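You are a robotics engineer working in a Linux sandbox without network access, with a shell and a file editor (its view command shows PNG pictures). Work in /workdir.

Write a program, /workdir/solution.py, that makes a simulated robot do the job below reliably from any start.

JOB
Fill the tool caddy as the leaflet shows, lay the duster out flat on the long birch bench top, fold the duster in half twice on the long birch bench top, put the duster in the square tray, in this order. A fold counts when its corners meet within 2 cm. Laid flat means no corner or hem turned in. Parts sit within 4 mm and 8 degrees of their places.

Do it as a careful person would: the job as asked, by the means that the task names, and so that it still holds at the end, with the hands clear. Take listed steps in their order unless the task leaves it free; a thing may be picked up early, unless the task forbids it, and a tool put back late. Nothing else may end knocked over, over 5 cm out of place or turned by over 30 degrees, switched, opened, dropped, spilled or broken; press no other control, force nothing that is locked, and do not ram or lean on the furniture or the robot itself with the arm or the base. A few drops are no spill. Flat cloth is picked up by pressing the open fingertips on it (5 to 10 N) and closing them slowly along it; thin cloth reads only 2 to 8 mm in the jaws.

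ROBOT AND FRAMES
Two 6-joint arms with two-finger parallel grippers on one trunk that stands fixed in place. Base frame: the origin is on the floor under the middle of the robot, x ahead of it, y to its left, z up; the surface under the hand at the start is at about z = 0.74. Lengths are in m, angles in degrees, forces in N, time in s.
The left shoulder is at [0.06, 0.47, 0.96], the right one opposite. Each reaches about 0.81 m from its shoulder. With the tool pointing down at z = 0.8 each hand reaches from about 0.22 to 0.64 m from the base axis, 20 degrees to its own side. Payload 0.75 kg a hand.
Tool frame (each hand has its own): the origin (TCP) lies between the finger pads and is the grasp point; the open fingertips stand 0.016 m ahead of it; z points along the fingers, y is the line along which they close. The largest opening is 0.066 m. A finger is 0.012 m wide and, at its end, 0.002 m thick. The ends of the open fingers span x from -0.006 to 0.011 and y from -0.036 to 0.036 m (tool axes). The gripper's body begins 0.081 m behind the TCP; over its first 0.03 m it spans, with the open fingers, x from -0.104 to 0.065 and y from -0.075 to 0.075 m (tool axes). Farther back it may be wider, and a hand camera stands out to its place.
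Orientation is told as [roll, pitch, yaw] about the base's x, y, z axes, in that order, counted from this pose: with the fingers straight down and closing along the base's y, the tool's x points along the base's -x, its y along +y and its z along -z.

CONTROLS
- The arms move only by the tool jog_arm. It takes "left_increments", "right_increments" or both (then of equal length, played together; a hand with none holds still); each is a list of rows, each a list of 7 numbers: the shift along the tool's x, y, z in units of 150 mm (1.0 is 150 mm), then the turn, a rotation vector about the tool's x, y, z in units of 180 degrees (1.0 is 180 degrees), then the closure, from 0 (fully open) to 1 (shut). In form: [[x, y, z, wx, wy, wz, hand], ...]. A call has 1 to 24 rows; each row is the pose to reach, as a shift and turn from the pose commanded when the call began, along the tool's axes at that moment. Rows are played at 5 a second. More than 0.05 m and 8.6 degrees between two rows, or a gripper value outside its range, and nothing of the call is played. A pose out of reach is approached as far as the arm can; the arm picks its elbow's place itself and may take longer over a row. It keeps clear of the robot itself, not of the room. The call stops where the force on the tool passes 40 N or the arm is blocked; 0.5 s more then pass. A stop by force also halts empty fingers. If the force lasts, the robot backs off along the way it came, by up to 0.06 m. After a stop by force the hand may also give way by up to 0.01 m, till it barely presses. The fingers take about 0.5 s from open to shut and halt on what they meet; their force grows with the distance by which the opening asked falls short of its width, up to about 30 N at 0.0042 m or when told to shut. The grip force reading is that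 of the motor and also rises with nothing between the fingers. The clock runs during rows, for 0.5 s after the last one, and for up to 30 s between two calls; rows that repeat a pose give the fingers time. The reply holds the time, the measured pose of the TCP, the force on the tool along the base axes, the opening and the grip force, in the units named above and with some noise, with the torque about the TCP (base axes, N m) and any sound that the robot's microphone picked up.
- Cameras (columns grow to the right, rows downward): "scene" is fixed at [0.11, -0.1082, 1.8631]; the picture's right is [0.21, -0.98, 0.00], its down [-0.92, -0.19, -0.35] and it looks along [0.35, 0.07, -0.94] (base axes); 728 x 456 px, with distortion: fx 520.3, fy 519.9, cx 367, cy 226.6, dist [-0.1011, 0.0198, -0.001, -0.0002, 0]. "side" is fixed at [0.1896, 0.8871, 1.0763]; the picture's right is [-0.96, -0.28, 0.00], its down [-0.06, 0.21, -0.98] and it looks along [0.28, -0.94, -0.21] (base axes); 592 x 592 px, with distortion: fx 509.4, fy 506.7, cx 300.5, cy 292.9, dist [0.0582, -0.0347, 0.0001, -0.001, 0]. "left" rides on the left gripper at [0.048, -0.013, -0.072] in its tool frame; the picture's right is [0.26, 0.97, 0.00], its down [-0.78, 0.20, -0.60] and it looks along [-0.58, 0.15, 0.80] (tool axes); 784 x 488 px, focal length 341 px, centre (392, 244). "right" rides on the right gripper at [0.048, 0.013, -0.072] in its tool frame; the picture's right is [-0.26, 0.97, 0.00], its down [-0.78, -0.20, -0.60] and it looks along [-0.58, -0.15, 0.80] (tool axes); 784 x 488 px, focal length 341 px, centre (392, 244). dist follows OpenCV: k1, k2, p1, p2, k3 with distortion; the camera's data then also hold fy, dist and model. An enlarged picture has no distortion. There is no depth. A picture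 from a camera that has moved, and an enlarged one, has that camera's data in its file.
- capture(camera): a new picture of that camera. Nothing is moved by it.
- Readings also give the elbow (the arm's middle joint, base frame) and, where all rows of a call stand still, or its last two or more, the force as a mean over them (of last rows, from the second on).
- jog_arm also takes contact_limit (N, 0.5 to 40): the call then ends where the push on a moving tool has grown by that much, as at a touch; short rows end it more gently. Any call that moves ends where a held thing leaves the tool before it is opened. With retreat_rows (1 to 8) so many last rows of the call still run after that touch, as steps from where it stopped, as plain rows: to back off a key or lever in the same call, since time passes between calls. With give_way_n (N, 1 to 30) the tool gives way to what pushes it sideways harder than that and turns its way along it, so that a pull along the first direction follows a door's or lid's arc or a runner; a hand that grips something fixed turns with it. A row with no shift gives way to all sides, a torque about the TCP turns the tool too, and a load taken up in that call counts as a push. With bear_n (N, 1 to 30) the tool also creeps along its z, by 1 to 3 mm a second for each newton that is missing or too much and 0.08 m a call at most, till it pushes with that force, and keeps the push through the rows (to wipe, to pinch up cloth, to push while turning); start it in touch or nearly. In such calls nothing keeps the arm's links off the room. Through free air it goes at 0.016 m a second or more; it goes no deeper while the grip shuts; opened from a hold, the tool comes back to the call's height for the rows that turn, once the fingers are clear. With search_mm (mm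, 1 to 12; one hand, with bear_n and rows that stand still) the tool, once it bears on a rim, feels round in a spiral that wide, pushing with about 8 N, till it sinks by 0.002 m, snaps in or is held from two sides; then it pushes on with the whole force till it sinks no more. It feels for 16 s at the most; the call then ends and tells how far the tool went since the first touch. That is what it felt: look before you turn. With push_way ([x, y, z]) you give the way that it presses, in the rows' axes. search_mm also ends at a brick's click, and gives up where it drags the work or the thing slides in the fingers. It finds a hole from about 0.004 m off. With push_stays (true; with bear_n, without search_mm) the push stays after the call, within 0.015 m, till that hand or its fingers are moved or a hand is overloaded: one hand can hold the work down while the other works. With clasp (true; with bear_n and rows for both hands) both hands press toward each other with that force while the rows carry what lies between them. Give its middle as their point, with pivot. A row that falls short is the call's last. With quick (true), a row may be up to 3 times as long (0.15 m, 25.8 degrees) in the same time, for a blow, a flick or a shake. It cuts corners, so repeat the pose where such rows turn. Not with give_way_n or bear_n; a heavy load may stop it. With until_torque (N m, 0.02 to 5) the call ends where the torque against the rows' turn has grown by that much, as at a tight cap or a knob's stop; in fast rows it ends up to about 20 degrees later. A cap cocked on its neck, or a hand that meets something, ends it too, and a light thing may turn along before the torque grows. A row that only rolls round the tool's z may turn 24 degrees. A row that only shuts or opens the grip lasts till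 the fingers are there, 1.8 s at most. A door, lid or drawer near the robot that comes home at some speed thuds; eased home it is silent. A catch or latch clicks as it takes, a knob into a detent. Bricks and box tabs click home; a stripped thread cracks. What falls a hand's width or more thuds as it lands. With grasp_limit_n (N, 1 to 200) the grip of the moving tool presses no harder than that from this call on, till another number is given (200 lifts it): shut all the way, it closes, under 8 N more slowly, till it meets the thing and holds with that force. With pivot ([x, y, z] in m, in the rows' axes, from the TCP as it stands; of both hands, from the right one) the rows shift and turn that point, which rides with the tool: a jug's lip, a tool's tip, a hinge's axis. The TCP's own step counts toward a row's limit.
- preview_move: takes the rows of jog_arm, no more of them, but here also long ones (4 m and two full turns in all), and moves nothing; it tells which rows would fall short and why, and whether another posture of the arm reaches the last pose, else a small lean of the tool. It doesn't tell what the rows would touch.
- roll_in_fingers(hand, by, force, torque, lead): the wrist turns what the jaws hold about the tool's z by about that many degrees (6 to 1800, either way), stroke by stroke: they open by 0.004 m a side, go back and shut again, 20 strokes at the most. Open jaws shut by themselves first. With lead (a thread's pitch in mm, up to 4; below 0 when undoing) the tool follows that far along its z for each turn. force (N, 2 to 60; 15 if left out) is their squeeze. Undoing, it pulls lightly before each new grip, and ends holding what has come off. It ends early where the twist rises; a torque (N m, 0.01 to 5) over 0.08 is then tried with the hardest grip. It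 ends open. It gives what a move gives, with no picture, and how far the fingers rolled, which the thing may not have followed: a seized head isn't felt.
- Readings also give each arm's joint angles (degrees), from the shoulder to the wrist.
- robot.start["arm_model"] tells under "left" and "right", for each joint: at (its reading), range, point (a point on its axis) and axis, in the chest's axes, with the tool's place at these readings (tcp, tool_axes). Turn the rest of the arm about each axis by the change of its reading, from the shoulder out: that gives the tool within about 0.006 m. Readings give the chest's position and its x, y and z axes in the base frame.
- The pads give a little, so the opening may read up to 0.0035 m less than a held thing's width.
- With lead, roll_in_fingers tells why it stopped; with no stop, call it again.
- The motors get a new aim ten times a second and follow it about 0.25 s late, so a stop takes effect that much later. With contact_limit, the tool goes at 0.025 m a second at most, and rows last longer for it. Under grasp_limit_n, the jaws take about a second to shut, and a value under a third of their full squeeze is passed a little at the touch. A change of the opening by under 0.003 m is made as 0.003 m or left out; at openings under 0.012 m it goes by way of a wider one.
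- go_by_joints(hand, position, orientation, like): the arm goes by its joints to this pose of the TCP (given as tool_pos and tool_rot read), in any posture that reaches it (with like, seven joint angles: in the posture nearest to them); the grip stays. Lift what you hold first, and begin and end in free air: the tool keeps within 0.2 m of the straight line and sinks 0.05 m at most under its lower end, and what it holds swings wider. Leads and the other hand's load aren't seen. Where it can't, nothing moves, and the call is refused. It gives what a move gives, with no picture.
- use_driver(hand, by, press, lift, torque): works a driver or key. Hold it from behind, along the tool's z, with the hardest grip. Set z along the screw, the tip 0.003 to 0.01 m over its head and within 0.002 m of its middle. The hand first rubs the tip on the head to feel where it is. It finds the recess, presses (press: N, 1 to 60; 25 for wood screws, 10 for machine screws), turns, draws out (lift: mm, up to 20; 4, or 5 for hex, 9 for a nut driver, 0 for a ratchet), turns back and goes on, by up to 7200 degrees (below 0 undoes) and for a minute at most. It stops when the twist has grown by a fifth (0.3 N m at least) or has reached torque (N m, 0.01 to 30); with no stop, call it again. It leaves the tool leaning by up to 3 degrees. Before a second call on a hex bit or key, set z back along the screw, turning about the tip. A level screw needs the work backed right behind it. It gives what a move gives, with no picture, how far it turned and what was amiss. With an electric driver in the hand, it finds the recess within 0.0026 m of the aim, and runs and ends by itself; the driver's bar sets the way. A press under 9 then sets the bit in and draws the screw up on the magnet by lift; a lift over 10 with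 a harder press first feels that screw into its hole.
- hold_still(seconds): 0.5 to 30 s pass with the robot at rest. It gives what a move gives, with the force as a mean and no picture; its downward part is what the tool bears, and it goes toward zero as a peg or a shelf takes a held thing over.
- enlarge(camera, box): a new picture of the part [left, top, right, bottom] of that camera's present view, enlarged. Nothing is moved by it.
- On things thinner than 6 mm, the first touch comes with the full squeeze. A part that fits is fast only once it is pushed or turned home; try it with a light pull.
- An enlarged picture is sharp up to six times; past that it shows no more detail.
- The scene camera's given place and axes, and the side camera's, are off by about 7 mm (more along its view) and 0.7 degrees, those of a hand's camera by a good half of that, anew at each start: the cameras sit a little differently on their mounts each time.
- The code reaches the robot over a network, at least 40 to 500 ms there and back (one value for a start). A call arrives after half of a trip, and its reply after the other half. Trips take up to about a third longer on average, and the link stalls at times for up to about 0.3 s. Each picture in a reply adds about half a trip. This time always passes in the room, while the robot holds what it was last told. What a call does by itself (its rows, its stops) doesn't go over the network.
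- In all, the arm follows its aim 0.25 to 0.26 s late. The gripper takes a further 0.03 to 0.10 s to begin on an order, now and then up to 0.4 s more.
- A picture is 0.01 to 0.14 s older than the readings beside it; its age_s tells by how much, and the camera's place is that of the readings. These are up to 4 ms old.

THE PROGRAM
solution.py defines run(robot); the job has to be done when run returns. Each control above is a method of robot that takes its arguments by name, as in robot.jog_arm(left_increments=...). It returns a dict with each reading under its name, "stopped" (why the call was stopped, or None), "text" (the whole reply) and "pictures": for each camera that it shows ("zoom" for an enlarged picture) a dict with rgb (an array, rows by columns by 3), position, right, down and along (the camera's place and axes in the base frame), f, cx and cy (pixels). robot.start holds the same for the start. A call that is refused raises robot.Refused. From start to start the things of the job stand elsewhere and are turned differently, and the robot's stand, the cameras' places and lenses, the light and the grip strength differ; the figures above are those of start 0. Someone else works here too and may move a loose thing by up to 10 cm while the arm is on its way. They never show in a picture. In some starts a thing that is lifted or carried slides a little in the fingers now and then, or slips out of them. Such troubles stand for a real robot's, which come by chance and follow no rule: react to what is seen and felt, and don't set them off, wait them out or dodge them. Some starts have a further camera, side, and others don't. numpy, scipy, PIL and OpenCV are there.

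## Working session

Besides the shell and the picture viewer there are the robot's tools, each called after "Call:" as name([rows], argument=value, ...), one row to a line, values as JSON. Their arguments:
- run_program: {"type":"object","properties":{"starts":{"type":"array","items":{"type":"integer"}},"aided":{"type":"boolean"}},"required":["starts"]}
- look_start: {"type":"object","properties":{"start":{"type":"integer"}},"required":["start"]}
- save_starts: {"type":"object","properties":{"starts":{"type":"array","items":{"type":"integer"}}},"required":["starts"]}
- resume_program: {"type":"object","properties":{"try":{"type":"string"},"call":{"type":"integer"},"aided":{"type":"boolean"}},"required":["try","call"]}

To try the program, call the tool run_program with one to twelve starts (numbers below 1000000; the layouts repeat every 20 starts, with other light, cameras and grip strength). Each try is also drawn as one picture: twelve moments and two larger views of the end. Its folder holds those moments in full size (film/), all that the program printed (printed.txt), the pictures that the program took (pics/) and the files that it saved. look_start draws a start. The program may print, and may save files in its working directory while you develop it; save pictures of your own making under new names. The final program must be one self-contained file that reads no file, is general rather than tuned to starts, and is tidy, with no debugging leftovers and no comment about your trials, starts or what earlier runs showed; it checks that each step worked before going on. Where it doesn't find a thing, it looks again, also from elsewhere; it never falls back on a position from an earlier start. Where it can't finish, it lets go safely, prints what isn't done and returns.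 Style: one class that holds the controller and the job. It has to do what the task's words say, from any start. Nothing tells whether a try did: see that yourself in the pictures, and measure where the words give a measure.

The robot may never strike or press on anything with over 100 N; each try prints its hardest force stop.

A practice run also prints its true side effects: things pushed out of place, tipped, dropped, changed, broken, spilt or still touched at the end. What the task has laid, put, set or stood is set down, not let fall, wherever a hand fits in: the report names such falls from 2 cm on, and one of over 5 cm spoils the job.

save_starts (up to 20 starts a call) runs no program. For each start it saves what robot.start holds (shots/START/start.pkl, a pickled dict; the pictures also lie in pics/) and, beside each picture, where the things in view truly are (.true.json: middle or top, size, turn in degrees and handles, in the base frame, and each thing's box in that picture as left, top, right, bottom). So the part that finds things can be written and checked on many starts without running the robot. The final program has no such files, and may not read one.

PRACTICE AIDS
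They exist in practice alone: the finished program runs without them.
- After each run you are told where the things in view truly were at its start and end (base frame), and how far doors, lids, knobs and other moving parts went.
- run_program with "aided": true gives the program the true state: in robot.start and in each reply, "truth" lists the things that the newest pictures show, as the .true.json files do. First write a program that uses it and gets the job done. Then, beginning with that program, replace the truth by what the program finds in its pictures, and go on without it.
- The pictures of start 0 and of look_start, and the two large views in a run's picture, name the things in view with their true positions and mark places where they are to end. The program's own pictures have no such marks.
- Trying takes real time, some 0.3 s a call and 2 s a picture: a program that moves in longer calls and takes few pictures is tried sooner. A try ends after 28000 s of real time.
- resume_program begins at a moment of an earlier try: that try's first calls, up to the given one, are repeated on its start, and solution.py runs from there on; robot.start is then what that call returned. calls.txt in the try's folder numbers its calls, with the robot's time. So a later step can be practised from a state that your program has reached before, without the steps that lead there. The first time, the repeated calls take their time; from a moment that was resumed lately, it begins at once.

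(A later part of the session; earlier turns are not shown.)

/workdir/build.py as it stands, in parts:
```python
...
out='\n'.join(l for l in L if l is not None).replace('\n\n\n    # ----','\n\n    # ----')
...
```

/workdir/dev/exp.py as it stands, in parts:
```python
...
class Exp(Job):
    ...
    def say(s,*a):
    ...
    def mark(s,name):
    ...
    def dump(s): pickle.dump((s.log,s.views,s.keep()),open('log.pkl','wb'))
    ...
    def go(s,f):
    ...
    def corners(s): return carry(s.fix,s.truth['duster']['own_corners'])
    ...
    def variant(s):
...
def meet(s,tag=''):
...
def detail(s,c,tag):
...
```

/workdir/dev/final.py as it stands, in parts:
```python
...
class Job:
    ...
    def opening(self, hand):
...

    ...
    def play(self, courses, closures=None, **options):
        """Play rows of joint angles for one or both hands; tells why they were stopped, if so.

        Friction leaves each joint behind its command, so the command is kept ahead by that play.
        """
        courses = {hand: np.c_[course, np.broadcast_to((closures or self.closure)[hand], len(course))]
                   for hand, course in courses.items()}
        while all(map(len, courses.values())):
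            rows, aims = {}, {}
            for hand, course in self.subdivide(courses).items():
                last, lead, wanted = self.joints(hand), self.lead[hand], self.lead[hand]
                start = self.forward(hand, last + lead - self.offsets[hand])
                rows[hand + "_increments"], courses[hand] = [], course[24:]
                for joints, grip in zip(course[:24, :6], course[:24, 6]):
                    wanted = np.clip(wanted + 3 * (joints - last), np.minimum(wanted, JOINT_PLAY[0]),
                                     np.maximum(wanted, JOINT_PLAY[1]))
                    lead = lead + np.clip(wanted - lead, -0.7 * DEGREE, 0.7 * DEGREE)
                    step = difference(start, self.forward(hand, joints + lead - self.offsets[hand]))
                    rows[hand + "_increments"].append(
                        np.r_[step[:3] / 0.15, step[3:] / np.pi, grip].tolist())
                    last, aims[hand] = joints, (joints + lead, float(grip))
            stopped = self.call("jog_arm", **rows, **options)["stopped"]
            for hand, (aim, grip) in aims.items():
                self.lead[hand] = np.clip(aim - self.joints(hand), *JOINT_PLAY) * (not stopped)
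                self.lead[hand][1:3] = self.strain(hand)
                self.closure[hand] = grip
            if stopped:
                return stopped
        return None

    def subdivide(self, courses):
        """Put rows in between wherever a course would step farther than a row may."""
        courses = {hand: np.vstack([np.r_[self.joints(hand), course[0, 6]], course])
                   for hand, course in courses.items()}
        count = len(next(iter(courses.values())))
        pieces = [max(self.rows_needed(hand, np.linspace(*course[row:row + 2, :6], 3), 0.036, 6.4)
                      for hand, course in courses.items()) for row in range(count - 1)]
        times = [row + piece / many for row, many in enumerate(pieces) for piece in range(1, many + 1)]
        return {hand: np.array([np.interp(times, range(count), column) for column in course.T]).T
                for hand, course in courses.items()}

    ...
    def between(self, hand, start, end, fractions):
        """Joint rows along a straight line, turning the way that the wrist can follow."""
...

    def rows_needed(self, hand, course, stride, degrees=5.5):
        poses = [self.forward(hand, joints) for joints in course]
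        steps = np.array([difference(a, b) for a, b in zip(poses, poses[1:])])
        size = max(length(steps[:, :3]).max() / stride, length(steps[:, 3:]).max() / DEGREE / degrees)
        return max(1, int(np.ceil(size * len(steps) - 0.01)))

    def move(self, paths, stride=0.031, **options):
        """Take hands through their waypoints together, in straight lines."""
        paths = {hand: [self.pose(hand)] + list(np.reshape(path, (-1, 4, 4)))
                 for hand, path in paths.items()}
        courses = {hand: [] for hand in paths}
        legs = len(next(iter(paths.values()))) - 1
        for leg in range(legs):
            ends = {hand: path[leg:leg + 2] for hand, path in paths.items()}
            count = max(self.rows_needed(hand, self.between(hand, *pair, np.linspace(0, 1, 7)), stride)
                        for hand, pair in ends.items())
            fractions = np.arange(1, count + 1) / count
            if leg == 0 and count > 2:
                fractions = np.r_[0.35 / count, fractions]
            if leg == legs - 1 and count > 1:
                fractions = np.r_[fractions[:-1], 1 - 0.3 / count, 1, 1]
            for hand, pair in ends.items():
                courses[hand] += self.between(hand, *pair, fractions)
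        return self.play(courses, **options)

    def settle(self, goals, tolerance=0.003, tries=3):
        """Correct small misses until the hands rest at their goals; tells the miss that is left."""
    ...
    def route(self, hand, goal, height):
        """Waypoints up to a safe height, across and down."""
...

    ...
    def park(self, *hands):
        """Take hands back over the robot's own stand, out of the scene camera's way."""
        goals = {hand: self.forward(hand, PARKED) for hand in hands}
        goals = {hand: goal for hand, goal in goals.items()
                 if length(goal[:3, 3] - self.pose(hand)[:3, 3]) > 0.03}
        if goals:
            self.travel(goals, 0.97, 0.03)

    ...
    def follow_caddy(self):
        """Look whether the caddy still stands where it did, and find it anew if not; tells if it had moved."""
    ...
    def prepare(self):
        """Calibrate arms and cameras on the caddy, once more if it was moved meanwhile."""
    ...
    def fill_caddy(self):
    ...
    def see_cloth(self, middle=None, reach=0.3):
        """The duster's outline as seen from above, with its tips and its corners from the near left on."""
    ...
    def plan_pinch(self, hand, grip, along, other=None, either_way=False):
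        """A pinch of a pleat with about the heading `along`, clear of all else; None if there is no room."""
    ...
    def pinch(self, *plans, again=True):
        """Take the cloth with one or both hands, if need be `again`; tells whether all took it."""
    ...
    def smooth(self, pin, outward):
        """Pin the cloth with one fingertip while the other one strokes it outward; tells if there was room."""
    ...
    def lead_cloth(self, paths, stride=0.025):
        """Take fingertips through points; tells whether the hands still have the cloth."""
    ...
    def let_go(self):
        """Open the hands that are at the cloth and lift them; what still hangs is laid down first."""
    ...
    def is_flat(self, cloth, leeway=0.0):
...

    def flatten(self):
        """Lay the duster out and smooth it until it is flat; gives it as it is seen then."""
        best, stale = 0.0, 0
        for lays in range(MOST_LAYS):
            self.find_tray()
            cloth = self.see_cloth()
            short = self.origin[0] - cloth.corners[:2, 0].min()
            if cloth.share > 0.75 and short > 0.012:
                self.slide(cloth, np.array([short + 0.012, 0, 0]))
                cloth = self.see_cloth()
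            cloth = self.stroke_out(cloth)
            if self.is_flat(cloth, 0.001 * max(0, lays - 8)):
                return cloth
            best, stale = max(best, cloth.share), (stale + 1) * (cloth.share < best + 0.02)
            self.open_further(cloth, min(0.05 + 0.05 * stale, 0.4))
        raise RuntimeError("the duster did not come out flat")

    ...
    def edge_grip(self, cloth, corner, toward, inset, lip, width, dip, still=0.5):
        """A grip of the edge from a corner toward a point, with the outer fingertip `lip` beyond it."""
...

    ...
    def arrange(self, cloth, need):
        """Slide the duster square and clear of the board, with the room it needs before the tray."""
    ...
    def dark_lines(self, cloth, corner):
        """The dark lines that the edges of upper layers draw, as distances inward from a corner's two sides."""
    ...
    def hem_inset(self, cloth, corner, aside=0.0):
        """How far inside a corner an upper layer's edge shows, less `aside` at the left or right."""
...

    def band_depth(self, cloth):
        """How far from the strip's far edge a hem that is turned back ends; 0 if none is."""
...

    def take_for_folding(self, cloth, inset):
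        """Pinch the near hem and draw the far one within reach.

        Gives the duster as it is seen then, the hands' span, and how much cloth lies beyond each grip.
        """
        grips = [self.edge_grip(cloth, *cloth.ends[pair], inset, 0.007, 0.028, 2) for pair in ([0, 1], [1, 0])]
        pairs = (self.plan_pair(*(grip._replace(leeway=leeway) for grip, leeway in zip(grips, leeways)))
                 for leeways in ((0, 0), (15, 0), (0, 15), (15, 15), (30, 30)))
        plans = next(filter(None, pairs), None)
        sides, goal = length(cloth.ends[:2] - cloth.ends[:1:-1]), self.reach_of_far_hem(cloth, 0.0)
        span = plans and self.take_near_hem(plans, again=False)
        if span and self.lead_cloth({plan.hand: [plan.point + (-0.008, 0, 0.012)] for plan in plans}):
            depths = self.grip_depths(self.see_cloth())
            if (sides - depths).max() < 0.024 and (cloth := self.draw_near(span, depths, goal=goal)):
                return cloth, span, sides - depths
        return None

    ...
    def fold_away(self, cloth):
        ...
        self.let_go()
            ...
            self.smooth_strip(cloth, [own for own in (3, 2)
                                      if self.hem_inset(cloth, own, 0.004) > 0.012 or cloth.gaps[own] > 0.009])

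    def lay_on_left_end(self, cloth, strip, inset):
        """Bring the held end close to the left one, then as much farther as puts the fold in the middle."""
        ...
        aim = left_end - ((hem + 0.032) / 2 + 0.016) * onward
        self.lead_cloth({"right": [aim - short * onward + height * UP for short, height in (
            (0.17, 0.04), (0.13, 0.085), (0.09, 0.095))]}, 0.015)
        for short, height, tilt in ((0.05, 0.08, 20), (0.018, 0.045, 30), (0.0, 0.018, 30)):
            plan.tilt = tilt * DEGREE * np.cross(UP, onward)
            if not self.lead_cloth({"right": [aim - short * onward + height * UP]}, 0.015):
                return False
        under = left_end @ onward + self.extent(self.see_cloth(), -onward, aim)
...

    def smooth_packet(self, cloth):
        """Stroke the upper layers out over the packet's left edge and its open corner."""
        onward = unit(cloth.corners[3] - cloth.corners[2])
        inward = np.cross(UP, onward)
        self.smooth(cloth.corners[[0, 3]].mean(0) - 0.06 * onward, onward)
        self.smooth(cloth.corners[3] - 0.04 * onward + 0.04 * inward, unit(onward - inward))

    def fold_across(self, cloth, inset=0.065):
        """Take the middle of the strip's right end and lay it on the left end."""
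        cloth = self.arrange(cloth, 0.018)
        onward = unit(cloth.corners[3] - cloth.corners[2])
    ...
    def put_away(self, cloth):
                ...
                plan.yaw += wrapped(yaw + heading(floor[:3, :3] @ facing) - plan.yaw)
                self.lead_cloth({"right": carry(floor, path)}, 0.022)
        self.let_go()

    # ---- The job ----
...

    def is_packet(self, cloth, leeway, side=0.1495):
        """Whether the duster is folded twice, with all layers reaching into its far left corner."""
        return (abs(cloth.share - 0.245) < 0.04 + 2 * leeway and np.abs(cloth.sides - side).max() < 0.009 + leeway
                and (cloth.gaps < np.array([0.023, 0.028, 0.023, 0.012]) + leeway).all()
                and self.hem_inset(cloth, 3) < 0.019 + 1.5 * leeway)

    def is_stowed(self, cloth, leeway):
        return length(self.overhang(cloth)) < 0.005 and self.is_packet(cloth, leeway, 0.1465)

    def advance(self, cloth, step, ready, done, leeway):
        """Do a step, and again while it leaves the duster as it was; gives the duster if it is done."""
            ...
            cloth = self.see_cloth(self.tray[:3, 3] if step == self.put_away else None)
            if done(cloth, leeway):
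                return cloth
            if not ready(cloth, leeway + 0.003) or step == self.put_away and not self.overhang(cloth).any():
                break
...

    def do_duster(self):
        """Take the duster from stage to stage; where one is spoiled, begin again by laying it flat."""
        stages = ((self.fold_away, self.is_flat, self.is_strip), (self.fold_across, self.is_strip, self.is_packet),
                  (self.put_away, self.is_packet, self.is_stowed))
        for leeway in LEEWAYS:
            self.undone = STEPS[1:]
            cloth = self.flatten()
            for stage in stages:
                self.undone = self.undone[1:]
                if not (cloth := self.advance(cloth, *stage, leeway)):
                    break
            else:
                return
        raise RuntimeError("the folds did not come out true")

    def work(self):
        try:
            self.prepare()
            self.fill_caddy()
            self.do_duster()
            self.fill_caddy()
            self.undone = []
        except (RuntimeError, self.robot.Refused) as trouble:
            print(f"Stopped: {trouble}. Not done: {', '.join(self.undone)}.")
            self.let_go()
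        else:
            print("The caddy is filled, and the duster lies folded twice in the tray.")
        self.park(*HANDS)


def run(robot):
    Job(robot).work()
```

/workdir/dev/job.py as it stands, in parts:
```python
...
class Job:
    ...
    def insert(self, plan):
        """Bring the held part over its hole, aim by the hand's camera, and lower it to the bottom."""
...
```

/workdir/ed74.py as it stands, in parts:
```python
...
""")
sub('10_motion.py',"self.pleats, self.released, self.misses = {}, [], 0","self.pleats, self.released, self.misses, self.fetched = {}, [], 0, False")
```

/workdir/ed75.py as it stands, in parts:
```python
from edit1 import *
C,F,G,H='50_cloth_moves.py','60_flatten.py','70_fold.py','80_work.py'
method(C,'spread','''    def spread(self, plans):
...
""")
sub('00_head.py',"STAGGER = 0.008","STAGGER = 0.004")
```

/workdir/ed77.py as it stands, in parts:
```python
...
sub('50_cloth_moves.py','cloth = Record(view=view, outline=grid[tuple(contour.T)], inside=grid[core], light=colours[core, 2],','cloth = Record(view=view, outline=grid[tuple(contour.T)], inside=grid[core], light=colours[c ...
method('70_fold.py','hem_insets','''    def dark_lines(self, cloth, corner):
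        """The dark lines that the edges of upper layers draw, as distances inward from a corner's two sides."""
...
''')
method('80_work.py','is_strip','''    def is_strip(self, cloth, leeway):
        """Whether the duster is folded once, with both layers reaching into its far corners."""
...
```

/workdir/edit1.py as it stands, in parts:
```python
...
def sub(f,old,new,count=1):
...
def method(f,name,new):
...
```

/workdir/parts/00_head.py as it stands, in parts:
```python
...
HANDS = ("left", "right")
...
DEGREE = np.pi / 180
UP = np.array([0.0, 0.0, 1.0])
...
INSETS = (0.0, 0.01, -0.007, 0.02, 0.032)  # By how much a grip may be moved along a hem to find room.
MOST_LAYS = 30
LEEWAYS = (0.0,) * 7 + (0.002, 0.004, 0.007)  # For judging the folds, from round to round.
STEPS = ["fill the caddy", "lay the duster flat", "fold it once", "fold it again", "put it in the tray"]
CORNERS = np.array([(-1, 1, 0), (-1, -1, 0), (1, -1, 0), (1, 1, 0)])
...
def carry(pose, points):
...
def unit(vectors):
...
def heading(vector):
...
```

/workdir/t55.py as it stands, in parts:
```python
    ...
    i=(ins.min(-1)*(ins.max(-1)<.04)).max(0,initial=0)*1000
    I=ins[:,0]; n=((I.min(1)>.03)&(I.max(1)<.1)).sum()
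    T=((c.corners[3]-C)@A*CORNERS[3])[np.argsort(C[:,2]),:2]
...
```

```bash
cd /workdir; sed -n 150,220p parts/20_camera.py; sed -n 150,215p parts/40_caddy.py; grep -n "def survey" -A30 parts/30_parts.py; cat edit1.py; cat t12b.py | head -60
```

```text
        values = np.concatenate([*self.offsets.values(), *self.mounts.values(),
                                 self.caddy[:2, 3], [heading(self.caddy[:, 0])]])
        fit = least_squares(misses, values, loss="soft_l1", f_scale=2, x_scale=np.minimum(doubt, 0.02),
                            ftol=1e-4)
        return misses(fit.x)[len(doubt):].reshape(-1, 6)

    def find_caddy(self):
        """Find the caddy in the scene camera's picture, and tell what was seen of its rings."""
        for sight in self.sights((0.2, -0.6), (0.72, 0.6)):
            _, caddy, _ = self.search_caddy(*sight, np.arange(0, 360, 4) * DEGREE, 0.002)
            near = caddy[:2, 3] - 0.12, caddy[:2, 3] + 0.12
            view = self.look_down(*near)
            _, self.caddy, rough = self.search_caddy(
                view, *near, heading(caddy[:, 0]) + np.arange(-6, 7) * DEGREE, 0.002)
            seen = self.fit_rings(view, rough)
            if seen and (seen.rings > 8).sum() >= 3:
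                return seen
        raise RuntimeError("the caddy was not found")

    def follow_caddy(self):
        """Look whether the caddy still stands where it did, and find it anew if not; tells if it had moved."""
        before, seated = self.caddy, list(filter(self.seated, PARTS))
        seen = self.fit_rings(self.look_down(before[:2, 3] - 0.12, before[:2, 3] + 0.12), doubt=(0.02, 0.02))
        if not seen or (seen.rings > 5).sum() < 3:
            seen = self.find_caddy()
        caddy, eye = seen.view.pose @ np.linalg.inv(seen.pose), seen.view.pose[:3, 3]
        sight = caddy[:3, 3] - eye
        caddy = frame(eye + sight * (CADDY_TOP - eye[2]) / sight[2], turn(heading(caddy[:, 0]) * UP))
        moved = max(length(self.hole(name, caddy) - self.hole(name, before)) for name in HOLES)
        self.say('caddy', round(moved * 1000, 1), seen.rings)
        self.caddy = caddy if moved > 0.003 else before
        if moved > 0.003:
            self.parts.update({name: self.seat(name) for name in seated})
            self.find_board()
        return moved > 0.003

    def balance(self, view):
        """Take the colour cast out of a camera's pictures, and the scene's dimness, going by the grey board."""
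        points = carry(self.board, ground(-0.45 * BOARD, 0.45 * BOARD, 0, 0.005))
        colours = sample(view.shades, project(view, points)).reshape(-1, 3)
        grey = colours[(length(colours[:, :2] - GREY[:2]) < 0.2) & (colours[:, 2] > 4.4)]
        if len(grey) > 100:
            self.casts[view.camera] += (np.median(grey, 0) - GREY) * (1, 1, view.camera == "scene")

    def find_rectangle(self, view, low, high, size, height, yaws):
        """The pose of a grey or bluish rectangle on the wooden bench; None if there is none."""
        cell = 0.0025
        grid = ground(low, high, height, cell)
        colours = sample(view.shades, project(view, grid))
        bluish = colours[..., 1] - colours[..., 0]
        bluish = np.nan_to_num(np.clip((bluish - np.nanpercentile(bluish, 35) - 0.25) / 0.1, -1, 1))
        offsets = np.moveaxis(np.mgrid[-85:86, -85:86], 0, -1) * cell
        best = (0.9, None)
        for yaw in yaws:
            out = (np.abs(offsets @ turn(yaw * UP)[:2, :2]) - size[:2] / 2).max(-1)
            inner, outer = (out < 0) & (out > -0.012), (out > 0) & (out < 0.012)
            scores = cv2.filter2D(bluish, -1, np.float32(inner / inner.sum() - outer / outer.sum()),
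                                  borderType=cv2.BORDER_CONSTANT)
            if scores.max() > best[0]:
                best = (scores.max(), frame(grid.reshape(-1, 3)[scores.argmax()], turn(yaw * UP)))
        return best[1]

    def find_board(self):
        for view, *corners in self.sights(self.caddy[:2, 3] - 0.33, self.caddy[:2, 3] + (0.2, 0.33)):
            self.board = self.find_rectangle(view, *corners, BOARD - 0.01, BOARD_TOP,
                                             heading(self.caddy[:, 0]) + np.arange(-12, 13) * DEGREE)
            if self.board is not None:
                return self.balance(view)
        raise RuntimeError("the caddy's board was not found")

                continue
            left = self.lower(hand, plan.held[:3, 3], seat, 0.0006, HOLE_DEPTH)
            self.check(f'lowered {left * 1000:.1f}', plan)
            if left < 0.008:
                return True
            self.move({hand: shifted(self.pose(hand), UP * (HOLE_DEPTH + 0.008 - left))}, stride=0.008)
        return False

    def release(self, plan):
        self.set_opening([plan.hand], plan.width + 0.012, 3)
        self.move({plan.hand: self.eased(plan.hand, shifted(self.pose(plan.hand), 0.065 * UP))}, stride=0.015)

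    def stand(self, plan):
        """Stand the held part upright at the plan's goal."""
        hand = plan.hand
        self.move({hand: self.route(hand, self.tool_for(plan, 0.025), 0.9)}, stride=0.025)
        if self.holds(plan):
            self.check('stand', plan)
            self.lower(hand, plan.held[:3, 3], plan.goal[:3, 3] - 0.003 * UP, 0.003)
            self.check('stood', plan)

    def plan_aside(self, name):
        """A plan to stand the part where it can be taken better, or else a part that is in its way."""
        here = self.parts[name][:3, 3]
        apart = {other: length(pose[:3, 3] - here) for other, pose in self.parts.items() if not self.seated(other)}
        plans = (self.plan_transfer(other, [spot for spot in self.free_spots(other)
                                            if other == name or length(spot[:3, 3] - here) > 0.08], LEANS)
                 for other in sorted(apart, key=apart.get) if apart[other] < 0.07)
        return next(filter(None, plans), None)

    def fit_part(self, name, replans=2):
        """One attempt to put a part in its hole, or else to make that easier."""
        direct = self.parts[name][2, 2] > 0.7 and self.plan_transfer(name, [self.seat(name)], range(0, 33, 4))
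        plan = direct or self.plan_aside(name)
        self.say('plan', name, bool(direct), plan and (plan.name, plan.hand, round(plan.cost, 1)))
        if plan is None:
            return self.letdowns.append(self.parts.pop(name)[:3, 3])
        self.park(*set(HANDS) - {plan.hand})
        seen = self.hover(plan)
        if seen is None:
            self.letdowns.append(self.parts.pop(plan.name)[:3, 3])
        elif length(seen[:3, 3] - self.parts[plan.name][:3, 3]) > 0.012:
            self.parts[plan.name] = seen
            if replans:
                return self.fit_part(name, replans - 1)
        elif self.pick(plan, seen):
            if not direct:
                self.stand(plan)
            elif not self.insert(plan) and self.holds(plan):
                plan.goal = self.parts[name]
                self.stand(plan)
            self.parts[plan.name] = plan.goal
        self.release(plan)

    def fill_caddy(self):
        attempts = dict.fromkeys(PARTS, 0)
        while True:
            self.survey()
            name = next((name for name in PARTS if not self.seated(name)), None)
            if name is None:
                return
            attempts[name] += 1
            if attempts[name] > 8:
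                raise RuntimeError(f"the {name} " + ("did not go in" if name in self.parts else "was not found"))
            if name in self.parts:
                self.fit_part(name)
92:    def survey(self):
93-        """Find the parts round the board, looking farther and from elsewhere for lost ones."""
94-        self.park(*HANDS)
95-        self.follow_caddy()
96-        found, reach = {}, (0.19, 0.25)
97-        for view, *corners in self.sights(self.board[:2, 3] - reach, self.board[:2, 3] + reach, 0.07):
98-            poses = {name: self.find_part(view, name, *corners) for name in PARTS if name not in found}
99-            found.update({name: pose for name, pose in poses.items() if pose is not None})
100-            if len(found) == len(PARTS):
101-                break
102-        self.parts = found
import re
def sub(f,old,new,count=1):
    s=open('parts/'+f).read(); assert s.count(old)>=1,(f,old); assert count!=1 or s.count(old)==1,(f,old,'many'); open('parts/'+f,'w').write(s.replace(old,new))
def method(f,name,new):
    s=open('parts/'+f).read(); m=re.search(r'    def '+name+r'\(.*?(?=\n    def |\n\n\ndef |\Z)',s,re.S); assert m,name
    tail='\n' if m.group(0).endswith('\n') else ''
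    s=s[:m.start()]+(new.strip('\n')+tail if new else '')+s[m.end()+(0 if new else 1):]; open('parts/'+f,'w').write(s)
import sys; sys.path.insert(0,'/workdir/dev'); sys.path.insert(0,'/workdir')
from mock import *
from solution import X
import job
def out(n=1200): print('\n'.join(l[:150] for l in open('out.txt').read().split('\n') if not any(k in l for k in('MEET','] see','] held','MARK')))[-n:]); open('out.txt','w')
j=mock(X,'070_start100','it417'); j.open_further(j.see_cloth(),0); out()
j=mock(X,'071_start121','flat0'); c=j.see_cloth(); print(j.is_flat(c),j.far_hem_is_whole(c)); t=j.take_for_folding(c,.036); j.shown=j.pics[355]; j.lay_on_far_hem(*t); j.let_go(); out()
n=[k for k in sorted(j.pics) if k>360]; print(n)
for k in n:
    j.shown=j.pics[k]
    try: c=j.see_cloth()
    except Exception as e: continue
    if .45<c.share<.52 and j.is_strip(c,.004): break
out(300); j.fold_across(c); out()
for k in n[::-1]:
    j.shown=j.pics[k]
    try: c=j.see_cloth()
    except Exception as e: continue
    if .22<c.share<.3 and j.is_packet(c,.004) and length(j.overhang(c))>.05: break
print(j.advance(c,j.put_away,j.is_packet,j.is_stowed,0)); out(500)
j=mock(X,'070_start101','it382',444); job.MOST_LAYS=1
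try: j.flatten()
except RuntimeError as e: print(e)
out()
j=mock(X,'071_start128','caddy'); import re
j=mock(X,'076_start185','flat502' if 0 else 'caddy'); j.shown=j.pics[min(k for k in j.pics if k>=522)]; c=j.see_cloth(); print(j.band_depth(c), j.is_strip(c,0))
j.take_for_folding=lambda *a:(1,); j.lay_on_far_hem=lambda *a:True; j.arrange=lambda c,n:c; j.fold_away(c); out(600)
j=mock(X,'076_start184','caddy'); j.shown=j.pics[min(k for k in j.pics if k>=446)]; c=j.see_cloth(); j.lay_on_left_end=lambda *a:True; j.arrange=lambda c,n:c; j.pinch=lambda *a,**k:True; j.opening=lambda h:.002; j.lead_cloth=lambda *a:True; j.rub=lambda h,p,w:print('rub',h,(p[0][:3,3]-c.corners[0])*1000,(p[-1][:3,3]-p[0][:3,3])*2000); j.fold_across(c); out(600)
j=mock(X,'076_start189','caddy'); j.shown=j.pics[568]; c=j.see_cloth(); j.draw_near=lambda *a:c; j.lead_pair=lambda p,s:print(np.array(p)*1000); j.fingertip=lambda h:j.spot(-.01,0,.2); j.fetch(.26,None); out(300)
```

```bash
cd /workdir; cp -r parts dev/parts_077; cat > ed80.py <<'E'
from edit1 import *
sub('00_head.py','''MOST_LAYS = 30
LEEWAYS = (0.0,) * 7 + (0.002, 0.004, 0.007)  # For judging the folds, from round to round.
''','''MOST_LAYS = 45
LATE = (5400, 6400, 7000)  # From these times on, folds are judged with more and more leeway.
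LEEWAYS = (0.0, 0.004, 0.02)
LAST_ROUND, LAST_LAY = 7200, 7700  # The times after which the duster is not laid out anew.
''')
# quick parking
sub('10_motion.py','for hand, course in self.subdivide(courses).items():','for hand, course in self.subdivide(courses, 1 + options.get("quick", 0)).items():')
sub('10_motion.py','def subdivide(self, courses):','def subdivide(self, courses, pace):')
sub('10_motion.py','2, :6], 3), 0.036, 6.4)','2, :6], 3), 0.036 * pace, 6.4 * pace)')
sub('10_motion.py','''        legs = len(next(iter(paths.values()))) - 1
''','''        legs, pace = len(next(iter(paths.values()))) - 1, 1 + options.get("quick", 0)
''')
sub('10_motion.py','''            count = max(self.rows_needed(hand, self.between(hand, *pair, np.linspace(0, 1, 7)), stride)
                        for hand, pair in ends.items())
''','''            count = max(self.rows_needed(hand, self.between(hand, *pair, np.linspace(0, 1, 7)),
                                         stride * pace, 5.5 * pace) for hand, pair in ends.items())
''')
sub('10_motion.py','stride, degrees=5.5):','stride, degrees):')
method('10_motion.py','travel','''
    def travel(self, goals, height=0.93, tolerance=0.004, **options):
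        """Bring hands to their goals over the top of everything on the bench."""
        stopped = self.move({hand: self.route(hand, goal, height) for hand, goal in goals.items()}, **options)
        if not stopped:
            self.settle(goals, tolerance)
        return stopped
''')
sub('10_motion.py','''        if goals:
            self.travel(goals, 0.97, 0.03)''','''        if goals and self.travel(goals, 0.97, 0.03, quick=len(self.undone) < len(STEPS)):
            self.travel(goals, 0.97, 0.03)''')
# folding
sub('70_fold.py','''    def take_for_folding(''','''    def rumple_depth(self, cloth):
        """How far from the packet's open corner its upper layer is rumpled or turned back; 0 if it is not."""
        insets = self.dark_lines(cloth, 3)
        insets = insets[(insets.min(1) > 0.03) & (insets.max(1) < 0.11)]
        return np.percentile(insets.mean(1), 90) if len(insets) > 60 else 0.0

    def take_for_folding(''')
sub('70_fold.py','self.hem_inset(cloth, own, 0.004) > 0.012 or cloth.gaps[own] > 0.009])','max(self.hem_inset(cloth, own, 0.004), cloth.gaps[own]) > 0.009])')
method('70_fold.py','smooth_packet','''
    def smooth_packet(self, middle=None, rounds=3):
        """Stroke the packet's upper layers out wherever they lie short; just after folding, in any case."""
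        for fresh in [middle is None] + [False] * (rounds - 1):
            cloth = self.see_cloth(middle); self.meet('raw2' if fresh else 'pre2'); self.detail(cloth, 'raw2' if fresh else 'pre2')
            onward = unit(cloth.corners[3] - cloth.corners[2])
            inward, strokes = np.cross(UP, onward), []
            if depth := self.rumple_depth(cloth):
                strokes.append((cloth.corners[3] + (depth + 0.012) * (inward - onward), unit(onward - inward)))
            if not fresh and (depth or max(self.hem_inset(cloth, 0), cloth.gaps[0]) > 0.015):
                strokes.append((cloth.corners[0] - 0.035 * onward - 0.072 * inward, unit(inward + 0.3 * onward)))
            if fresh or depth or self.hem_inset(cloth, 3) > 0.013 or cloth.gaps[3] > 0.009:
                strokes.append((cloth.corners[[0, 3]].mean(0) - 0.06 * onward, onward))
                strokes.append((cloth.corners[3] + 0.04 * (inward - onward), unit(onward - inward)))
            self.say('strokes', round(depth * 1000), len(strokes))
            if abs(cloth.share - 0.25) > 0.05 or not any([self.smooth(*stroke) for stroke in strokes]):
                break
''')
method('70_fold.py','fold_across','''
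    def fold_across(self, cloth, inset=0.04, sway=0.0):
        """Take the strip's right end and lay it on the left end."""
        cloth = self.arrange(cloth, 0.018)
        onward = unit(cloth.corners[3] - cloth.corners[2])
        grip = self.edge_grip(cloth, cloth.corners[2], cloth.corners[1], inset, 0.004, 0.04, 3.5)
        plan = self.plan_pinch("right", grip, heading(onward) + np.pi / 2, either_way=True)
        laid = (plan and self.pinch(plan, again=False) and self.opening("right") < 0.006
                and self.lead_cloth({"right": [plan.point - 0.008 * onward + 0.012 * UP]})
                and self.lay_on_left_end(self.see_cloth(), cloth.corners[2:], inset, sway))
        self.let_go()
        if laid:
            self.smooth_packet()
''')
sub('70_fold.py','def lay_on_left_end(self, cloth, strip, inset):','def lay_on_left_end(self, cloth, strip, inset, sway):')
sub('70_fold.py','''        self.lead_cloth({"right": [aim - short * onward + height * UP for short, height in (
            (0.17, 0.04), (0.13, 0.085), (0.09, 0.095))]}, 0.015)
        for short, height, tilt in ((0.05, 0.08, 20), (0.018, 0.045, 30), (0.0, 0.018, 30)):
            plan.tilt = tilt * DEGREE * np.cross(UP, onward)
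            if not self.lead_cloth({"right": [aim - short * onward + height * UP]}, 0.015):
''','''        inward = np.cross(UP, onward)
        self.lead_cloth({"right": [aim - short * onward + part * sway * inward + height * UP for short, part, height in (
            (0.17, 0, 0.04), (0.13, 0.3, 0.085), (0.09, 0.7, 0.095))]}, 0.015)
        for short, part, height, tilt in ((0.05, 1, 0.08, 20), (0.012, 1, 0.04, 30), (0.0, 0, 0.018, 30)):
            plan.tilt = tilt * DEGREE * inward
            if not self.lead_cloth({"right": [aim - short * onward + part * sway * inward + height * UP]}, 0.015):
''')
sub('70_fold.py','''                self.lead_cloth({"right": carry(floor, path)}, 0.022)
        self.let_go()''','''                self.lead_cloth({"right": carry(floor, path)}, 0.022)
        self.let_go()
        self.smooth_packet(self.tray[:3, 3], 1)''')
# flatten
sub('60_flatten.py','''            if self.is_flat(cloth, 0.001 * max(0, lays - 8)):
                return cloth
''','''            if self.is_flat(cloth, np.clip(0.001 * (lays - 8), 0, 0.005) + self.leeway() / 2):
                return cloth
            if self.state["clock"] > LAST_LAY:
                break
''')
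# gates
method('80_work.py','is_strip','''
    def leeway(self):
        """By how much the duster may look worse than it should, which grows as time runs out."""
        return np.interp(self.state["clock"], LATE, LEEWAYS)

    def is_strip(self, cloth, leeway):
        """Whether the duster is folded once, with both layers reaching into its far corners."""
        ends, sides = cloth.sides[1::2], cloth.sides[::2]
        self.say('strip', cloth.sides * 1000, cloth.gaps * 1000, np.array([self.hem_inset(cloth, own, 0.004) for own in (3, 2)]) * 1000)
        return (abs(cloth.share - 0.485) < 0.04 + 3 * leeway and np.abs(sides - 0.296).max() < 0.016 + leeway
                and np.abs(ends - 0.148).max() < 0.008 + leeway
                and (cloth.gaps < np.array([0.023, 0.023, 0.01, 0.01]) + leeway).all()
                and max(self.hem_inset(cloth, own, 0.004) for own in (2, 3)) < 0.0105 + 1.5 * leeway
                and not self.band_depth(cloth))
''')
method('80_work.py','is_packet','''
    def is_packet(self, cloth, leeway, side=0.1495):
        """Whether the duster is folded twice, with all layers reaching into its left corners."""
        self.say('packet', cloth.sides * 1000, cloth.gaps * 1000, np.array([self.hem_inset(cloth, own) for own in (3, 0)]) * 1000, round(self.rumple_depth(cloth) * 1000))
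        return (abs(cloth.share - 0.245) < 0.04 + 2 * leeway and np.abs(cloth.sides - side).max() < 0.009 + leeway
                and (cloth.gaps < np.array([0.02, 0.028, 0.023, 0.0105]) + leeway).all()
                and self.hem_inset(cloth, 3) < 0.018 + 1.5 * leeway and self.hem_inset(cloth, 0) < 0.022 + 2 * leeway
                and (leeway > 0.01 or not self.rumple_depth(cloth)))
''')
sub('80_work.py','def advance(self, cloth, step, ready, done, leeway):','def advance(self, cloth, step, ready, done):')
sub('80_work.py','if done(cloth, leeway):','if done(cloth, self.leeway()):')
sub('80_work.py','ready(cloth, leeway + 0.003)','ready(cloth, self.leeway() + 0.003)')
method('80_work.py','do_duster','''
    def do_duster(self):
        """Take the duster from stage to stage; where one is spoiled, begin again by laying it flat."""
        stages = ((self.fold_away, self.is_flat, self.is_strip), (self.fold_across, self.is_strip, self.is_packet),
                  (self.put_away, self.is_packet, self.is_stowed))
        while self.state["clock"] < LAST_ROUND:
            self.undone = STEPS[1:]
            self.park(*HANDS)
            self.follow_caddy()
            cloth = self.flatten(); self.mark(f'flat{self.n}')
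            for stage in stages:
                self.undone = self.undone[1:]
                if not (cloth := self.advance(cloth, *stage)):
                    break
            else:
                return
        raise RuntimeError("the folds did not come out true")
''')
method('80_work.py','work','''
    def work(self):
        try:
            self.prepare()
            self.fill_caddy(); self.mark('caddy')
            self.do_duster()
            self.undone = STEPS[:1]
            self.fill_caddy()
        except (RuntimeError, self.robot.Refused) as trouble:
            print(f"Stopped: {trouble}. Not done: {', '.join(self.undone)}."); self.say('TROUBLE', repr(trouble))
            self.let_go()
        else:
            print("The caddy is filled, and the duster lies folded twice in the tray.")
            if self.leeway() > 0.002:
                print("Not made sure of: that the folds' corners meet within 2 cm.")
        self.park(*HANDS)
''')
E
python ed80.py && python build.py && grep -n "rows_needed\|self.travel(" parts/*.py; awk 'length>120' dev/final.py; python t55.py '07[67]_*' | head -0; sed -i 's/I.max(1)<.1)/I.max(1)<.11)/' t55.py; python t55.py '07[34567]_*' | awk '$5+0<23' | cut -c1-90 | grep -v " n 0"
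```

```text
1947 lines 1905 final; 1 over 120
parts/10_motion.py:123:        pieces = [max(self.rows_needed(hand, np.linspace(*course[row:row + 2, :6], 3), 0.036 * pace, 6.4 * pace)
parts/10_motion.py:164:    def rows_needed(self, hand, course, stride, degrees):
parts/10_motion.py:178:            count = max(self.rows_needed(hand, self.between(hand, *pair, np.linspace(0, 1, 7)),
parts/10_motion.py:272:        if goals and self.travel(goals, 0.97, 0.03, quick=len(self.undone) < len(STEPS)):
parts/10_motion.py:273:            self.travel(goals, 0.97, 0.03)
parts/20_camera.py:45:            self.travel({hand: self.eased(hand, pose)}, 0.97, 0.03)
parts/40_caddy.py:89:        if self.travel({hand: self.eased(hand, over)}, 0.9):
        self.lead_cloth({"right": [aim - short * onward + part * sway * inward + height * UP for short, part, height in (
76 184/d468 fol e 18/14 s 147 154 152 153 g 8 6 3 7 in 15 30 n 258 | 11,1 8,9 6,6 6,14
77 188/d726 fol e 20/19 s 153 157 164 158 g 14 7 6 8 in 21 25 n 95 | 10,18 6,2 9,15 1,20
76 182/d437 fol e 21/16 s 156 152 162 152 g 20 6 6 6 in 18 17 n 46 | 4,17 0,6 9,15 10,19
73 161/d805 fol e 22/22 s 151 154 156 148 g 4 3 4 9 in 16 13 n 108 | 12,0 15,22 10,2 1,16
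76 184/d483 put e 19/16 s 139 145 149 146 g 6 4 3 4 in 16 24 n 281 | 4,1 1,-1 9,-3 5,12Exception ignored on flushing sys.stdout:
BrokenPipeError: [Errno 32] Broken pipe
```

```bash
cd /workdir; python - <<'E'
from edit1 import *
sub('70_fold.py','''        self.lead_cloth({"right": [aim - short * onward + part * sway * inward + height * UP for short, part, height in (
            (0.17, 0, 0.04), (0.13, 0.3, 0.085), (0.09, 0.7, 0.095))]}, 0.015)
''','''        self.lead_cloth({"right": [aim - short * onward + part * sway * inward + height * UP for short, part, height
                                   in ((0.17, 0, 0.04), (0.13, 0.3, 0.085), (0.09, 0.7, 0.095))]}, 0.015)
''')
E
python build.py; cat > solution.py <<'E'
import sys,os; sys.path.insert(0,'/workdir/dev')
from exp import *
import job
class Late(Exception): pass
class X(Exp):
    folding=False; v=None
    def late(s): return time.time()-s.t0>3000
    def leeway(s): return .008*s.folding
    def find_tray(s):
        if s.late() and not s.folding: raise Late()
        return super().find_tray()
    def flatten(s):
        s.folding=False; c=super().flatten(); s.folding=True; return c
    def fold_across(s,cloth):
        v=s.variant()%2; return super().fold_across(cloth,*[(.047,0.),(.035,.025)][v])
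def main(s):
    s.prepare(); s.fill_caddy(); s.mark('caddy')
    while True:
        try: s.do_duster(); s.say('DONE'); s.released=[Record(point=c,trust=0.) for c in s.see_cloth(s.tray[:3,3]).corners[:3]]
        except RuntimeError as e: s.say('TROUBLE',repr(e)); s.let_go(); return
        except Late: return
        s.dump()
def run(robot): X(robot).go(main)
E
cp solution.py dev/stub_80.py; echo 0 > v/n; sed -i 's/j.is_stowed,0))/j.is_stowed))/' t12b.py; mkdir -p /tmp/m; cd /tmp/m; time python /workdir/t12b.py 2>&1 | cut -c1-170 | tail -60; cat /workdir/dev/mock.py
```

```text
1947 lines 1905 final; 0 over 120
Traceback (most recent call last):
  File "/workdir/t12b.py", line 6, in <module>
    j=mock(X,'070_start100','it417'); j.open_further(j.see_cloth(),0); out()
                                                     ~~~~~~~~~~~^^
  File "/workdir/dev/exp.py", line 64, in see_cloth
    c=super().see_cloth(*a); s.draw(c.view,'held' if s.pleats else 'see',c,a[0] if a and a[0] is not None else ()); return c
  File "/workdir/dev/job.py", line 1161, in see_cloth
    self.park(*set(HANDS) - set(self.pleats))
    ~~~~~~~~~^^^^^^^^^^^^^^^^^^^^^^^^^^^^^^^^
  File "/workdir/dev/job.py", line 507, in park
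    if goals and self.travel(goals, 0.97, 0.03, quick=len(self.undone) < len(STEPS)):
                 ~~~~~~~~~~~^^^^^^^^^^^^^^^^^^^^^^^^^^^^^^^^^^^^^^^^^^^^^^^^^^^^^^^^
  File "/workdir/dev/job.py", line 497, in travel
    stopped = self.move({hand: self.route(hand, goal, height) for hand, goal in goals.items()}, **options)
  File "/workdir/dev/job.py", line 422, in move
    return self.play(courses, **options)
           ~~~~~~~~~^^^^^^^^^^^^^^^^^^^^
  File "/workdir/dev/job.py", line 344, in play
    stopped = self.call("jog_arm", **rows, **options)["stopped"]
              ~~~~~~~~~^^^^^^^^^^^^^^^^^^^^^^^^^^^^^^
  File "/workdir/dev/exp.py", line 23, in call
    r=super().call(control,**kw); s.n+=1; s.note(r)
  File "/workdir/dev/job.py", line 318, in call
    reply = getattr(self.robot, control)(**arguments)
  File "/workdir/dev/mock.py", line 14, in jog_arm
    D=np.diff(np.vstack([np.zeros(7),R]),axis=0); assert length(D[:,:3]).max()*.15<.05 and length(D[:,3:6]).max()*180<9.6,D
                                                         ^^^^^^^^^^^^^^^^^^^^^^^^^^^^^^^^^^^^^^^^^^^^^^^^^^^^^^^^^^^^^^^^
AssertionError: [[-0.   0.  -0.  -0.   0.  -0.   0.6]
 [ 0.3 -0.1 -0.  -0.  -0.   0.1  0. ]
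 [ 0.3 -0.1  0.  -0.  -0.   0.1  0. ]
 [ 0.3 -0.1  0.  -0.  -0.   0.1  0. ]
 [ 0.3 -0.1  0.  -0.  -0.   0.1  0. ]
 [ 0.3 -0.1  0.   0.  -0.   0.1  0. ]
 [ 0.3 -0.1  0.   0.  -0.   0.1  0. ]
 [ 0.3 -0.1  0.   0.  -0.   0.1  0. ]
 [ 0.3 -0.1  0.   0.   0.   0.1  0. ]
 [ 0.   0.   0.   0.   0.   0.   0. ]]
# a kinematic stand-in for the robot, to catch slips in the code; pictures come from a saved run
from off import *
import os
class Mock:
    Refused=type('Refused',(Exception,),{})
    def __init__(m,k,truth):
        m.start=pickle.load(open(f'/workdir/shots/{k}/start.pkl','rb')); m.start['truth']=truth; m.s={k:v for k,v in m.start.items() if k not in('pictures',)}; m.s['stopped']=None; m.n=0
    def jog_arm(m,**kw):
        s=m.s=dict(m.s); m.n+=1
        for h in HANDS:
            rows=kw.get(h+'_increments')
            if rows is None: continue
            R=np.array(rows); assert 1<=len(R)<=24 and (R[:,6]>=0).all() and (R[:,6]<=1).all(); json.dumps(rows)
            D=np.diff(np.vstack([np.zeros(7),R]),axis=0); assert length(D[:,:3]).max()*.15<.05 and length(D[:,3:6]).max()*180<9.6,D
            P=frame(s[h+'_tool_pos'],Rotation.from_euler('xyz',s[h+'_tool_rot'],degrees=True).as_matrix()@FINGERS_DOWN)@nudge(R[-1,:6]*np.r_[[.15]*3,[np.pi]*3])
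            s[h+'_tool_pos']=P[:3,3].tolist(); s[h+'_tool_rot']=Rotation.from_matrix(P[:3,:3]@FINGERS_DOWN).as_euler('xyz',degrees=True).tolist()
            s[h+'_gripper_width']=max(.0018,(1-R[-1,6])*FULL_OPENING); s[h+'_wrist_force']=[0,0,0]; s['clock']+=len(R)*.2
        return s
    def hold_still(m,**kw): return m.s
def mock(cls,run,mark,n=None):
    """the job at a mark, seeing always the picture of call n"""
    views,keep,log=runviews(run); n0,d=pickle.load(open(f'/workdir/runs/{run}/{mark}.pkl','rb')); os.makedirs('/tmp/mock',exist_ok=True); os.chdir('/tmp/mock'); open('out.txt','w')
    v=[v for v in views if v.n<=(n or n0)][-1]; j=cls(Mock(int(run.split('start')[1])%20,v.truth)); vars(j).update(d); j.look_down=lambda a,b:j.shown; j.shown=v; j.pics={v.n:v for v in views}
    j.find_tray=j.choose_ground; j.mark=lambda n:None; j.lead={h:np.zeros(6) for h in HANDS}; return j
Mock.capture=lambda m,camera: dict(m.s,pictures=m.start['pictures'])
real	0m2.567s
user	0m2.360s
sys	0m0.349s
```

```bash
cd /workdir; sed -i "s/assert length(D\[:,:3\]).max()\*.15<.05 and length(D\[:,3:6\]).max()\*180<9.6,D/q=3 if kw.get('quick') else 1; assert length(D[:,:3]).max()*.15<.05*q and length(D[:,3:6]).max()*180<9.6*q,D/" dev/mock.py; sed -i "s/j.find_tray=j.choose_ground;/j.undone=STEPS[1:]; j.find_tray=j.choose_ground;/" dev/mock.py; cd /tmp/m; time python /workdir/t12b.py 2>&1 | cut -c1-150 | tail -48; echo 0 > /workdir/v/n
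```

```text
[66 154s 5r] packet [150.2 152.9 151.4 151.2] [4.9 3.4 4.9 4. ] [9.2 7.2] 0
[71 163s 5r] pinch right corner 3 132 lean 0/-180 w 1.8
[77 175s 5r] strokes 0 0
[77 175s 6r] packet [150.2 152.9 151.4 151.2] [4.9 3.4 4.9 4. ] [9.2 7.2] 0
[77 175s 6r] FAIL put_away

the duster did not come out flat
[1 4s 0r] SLIDE 57
[8 24s 1r] SMOOTH 1 2
[12 34s 1r] SMOOTH 0 3
[17 46s 1r] SMOOTH 1 1
[18 49s 3r] SPREAD 1.8 0.8 0.0
[25 75s 3r] pinch left corner 0 41 lean 35/-30 w 1.8
[25 75s 3r] pinch right corner 1 31 lean 35/45 w 1.8
[32 97s 3r] hems [112.2 108.2] -1 0.266 True
[33 99s 3r] draw [-2.2  1.8] [88.6 70.9]
[34 101s 3r] draw [59.8 51.4] [88.6 70.9]
[35 104s 4r] draw [121.8 101. ] [88.6 70.9]
[36 106s 4r] draw [183.8 150.6] [88.6 70.9]

0.08415583310176784 False
[1 4s 0r] strip [301.  141.8 297.4 149.1] [3.6 2.3 6.5 8.4] [7.6 9.2]
[1 4s 0r] BAND 84

rub right [ 53.1 -96.8  16. ] [42.9 44.7  0. ]
rub right [ 76.2 -56.7  16. ] [-1.2 61.9  0. ]
rub right [110.6 -35.5  14.9] [42.8 25.8  0. ]
rub right [ 53.1 -96.8  16. ] [42.9 44.7  0. ]
rub right [ 71.4 -33.2  16. ] [-59.7  16.6   0. ]
rub right [ 76.2 -56.7  16. ] [-1.2 61.9  0. ]
rub right [110.6 -35.5  14.9] [42.8 25.8  0. ]
rub right [ 53.1 -96.8  16. ] [42.9 44.7  0. ]
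rub right [ 71.4 -33.2  16. ] [-59.7  16.6   0. ]
rub right [ 76.2 -56.7  16. ] [-1.2 61.9  0. ]
rub right [110.6 -35.5  14.9] [42.8 25.8  0. ]
[1 4s 0r] VARIANT 1
[1 4s 0r] strokes 88 3
[1 4s 1r] strokes 88 4
[1 4s 1r] strokes 88 4

[[[-10.  152. ]
  [ 56.  117. ]
  [ 56.   19. ]]

 [[-10.  152. ]
  [ 60.  117. ]
  [115.3  19. ]]]

real	0m30.466s
user	0m26.030s
sys	0m3.863s
```

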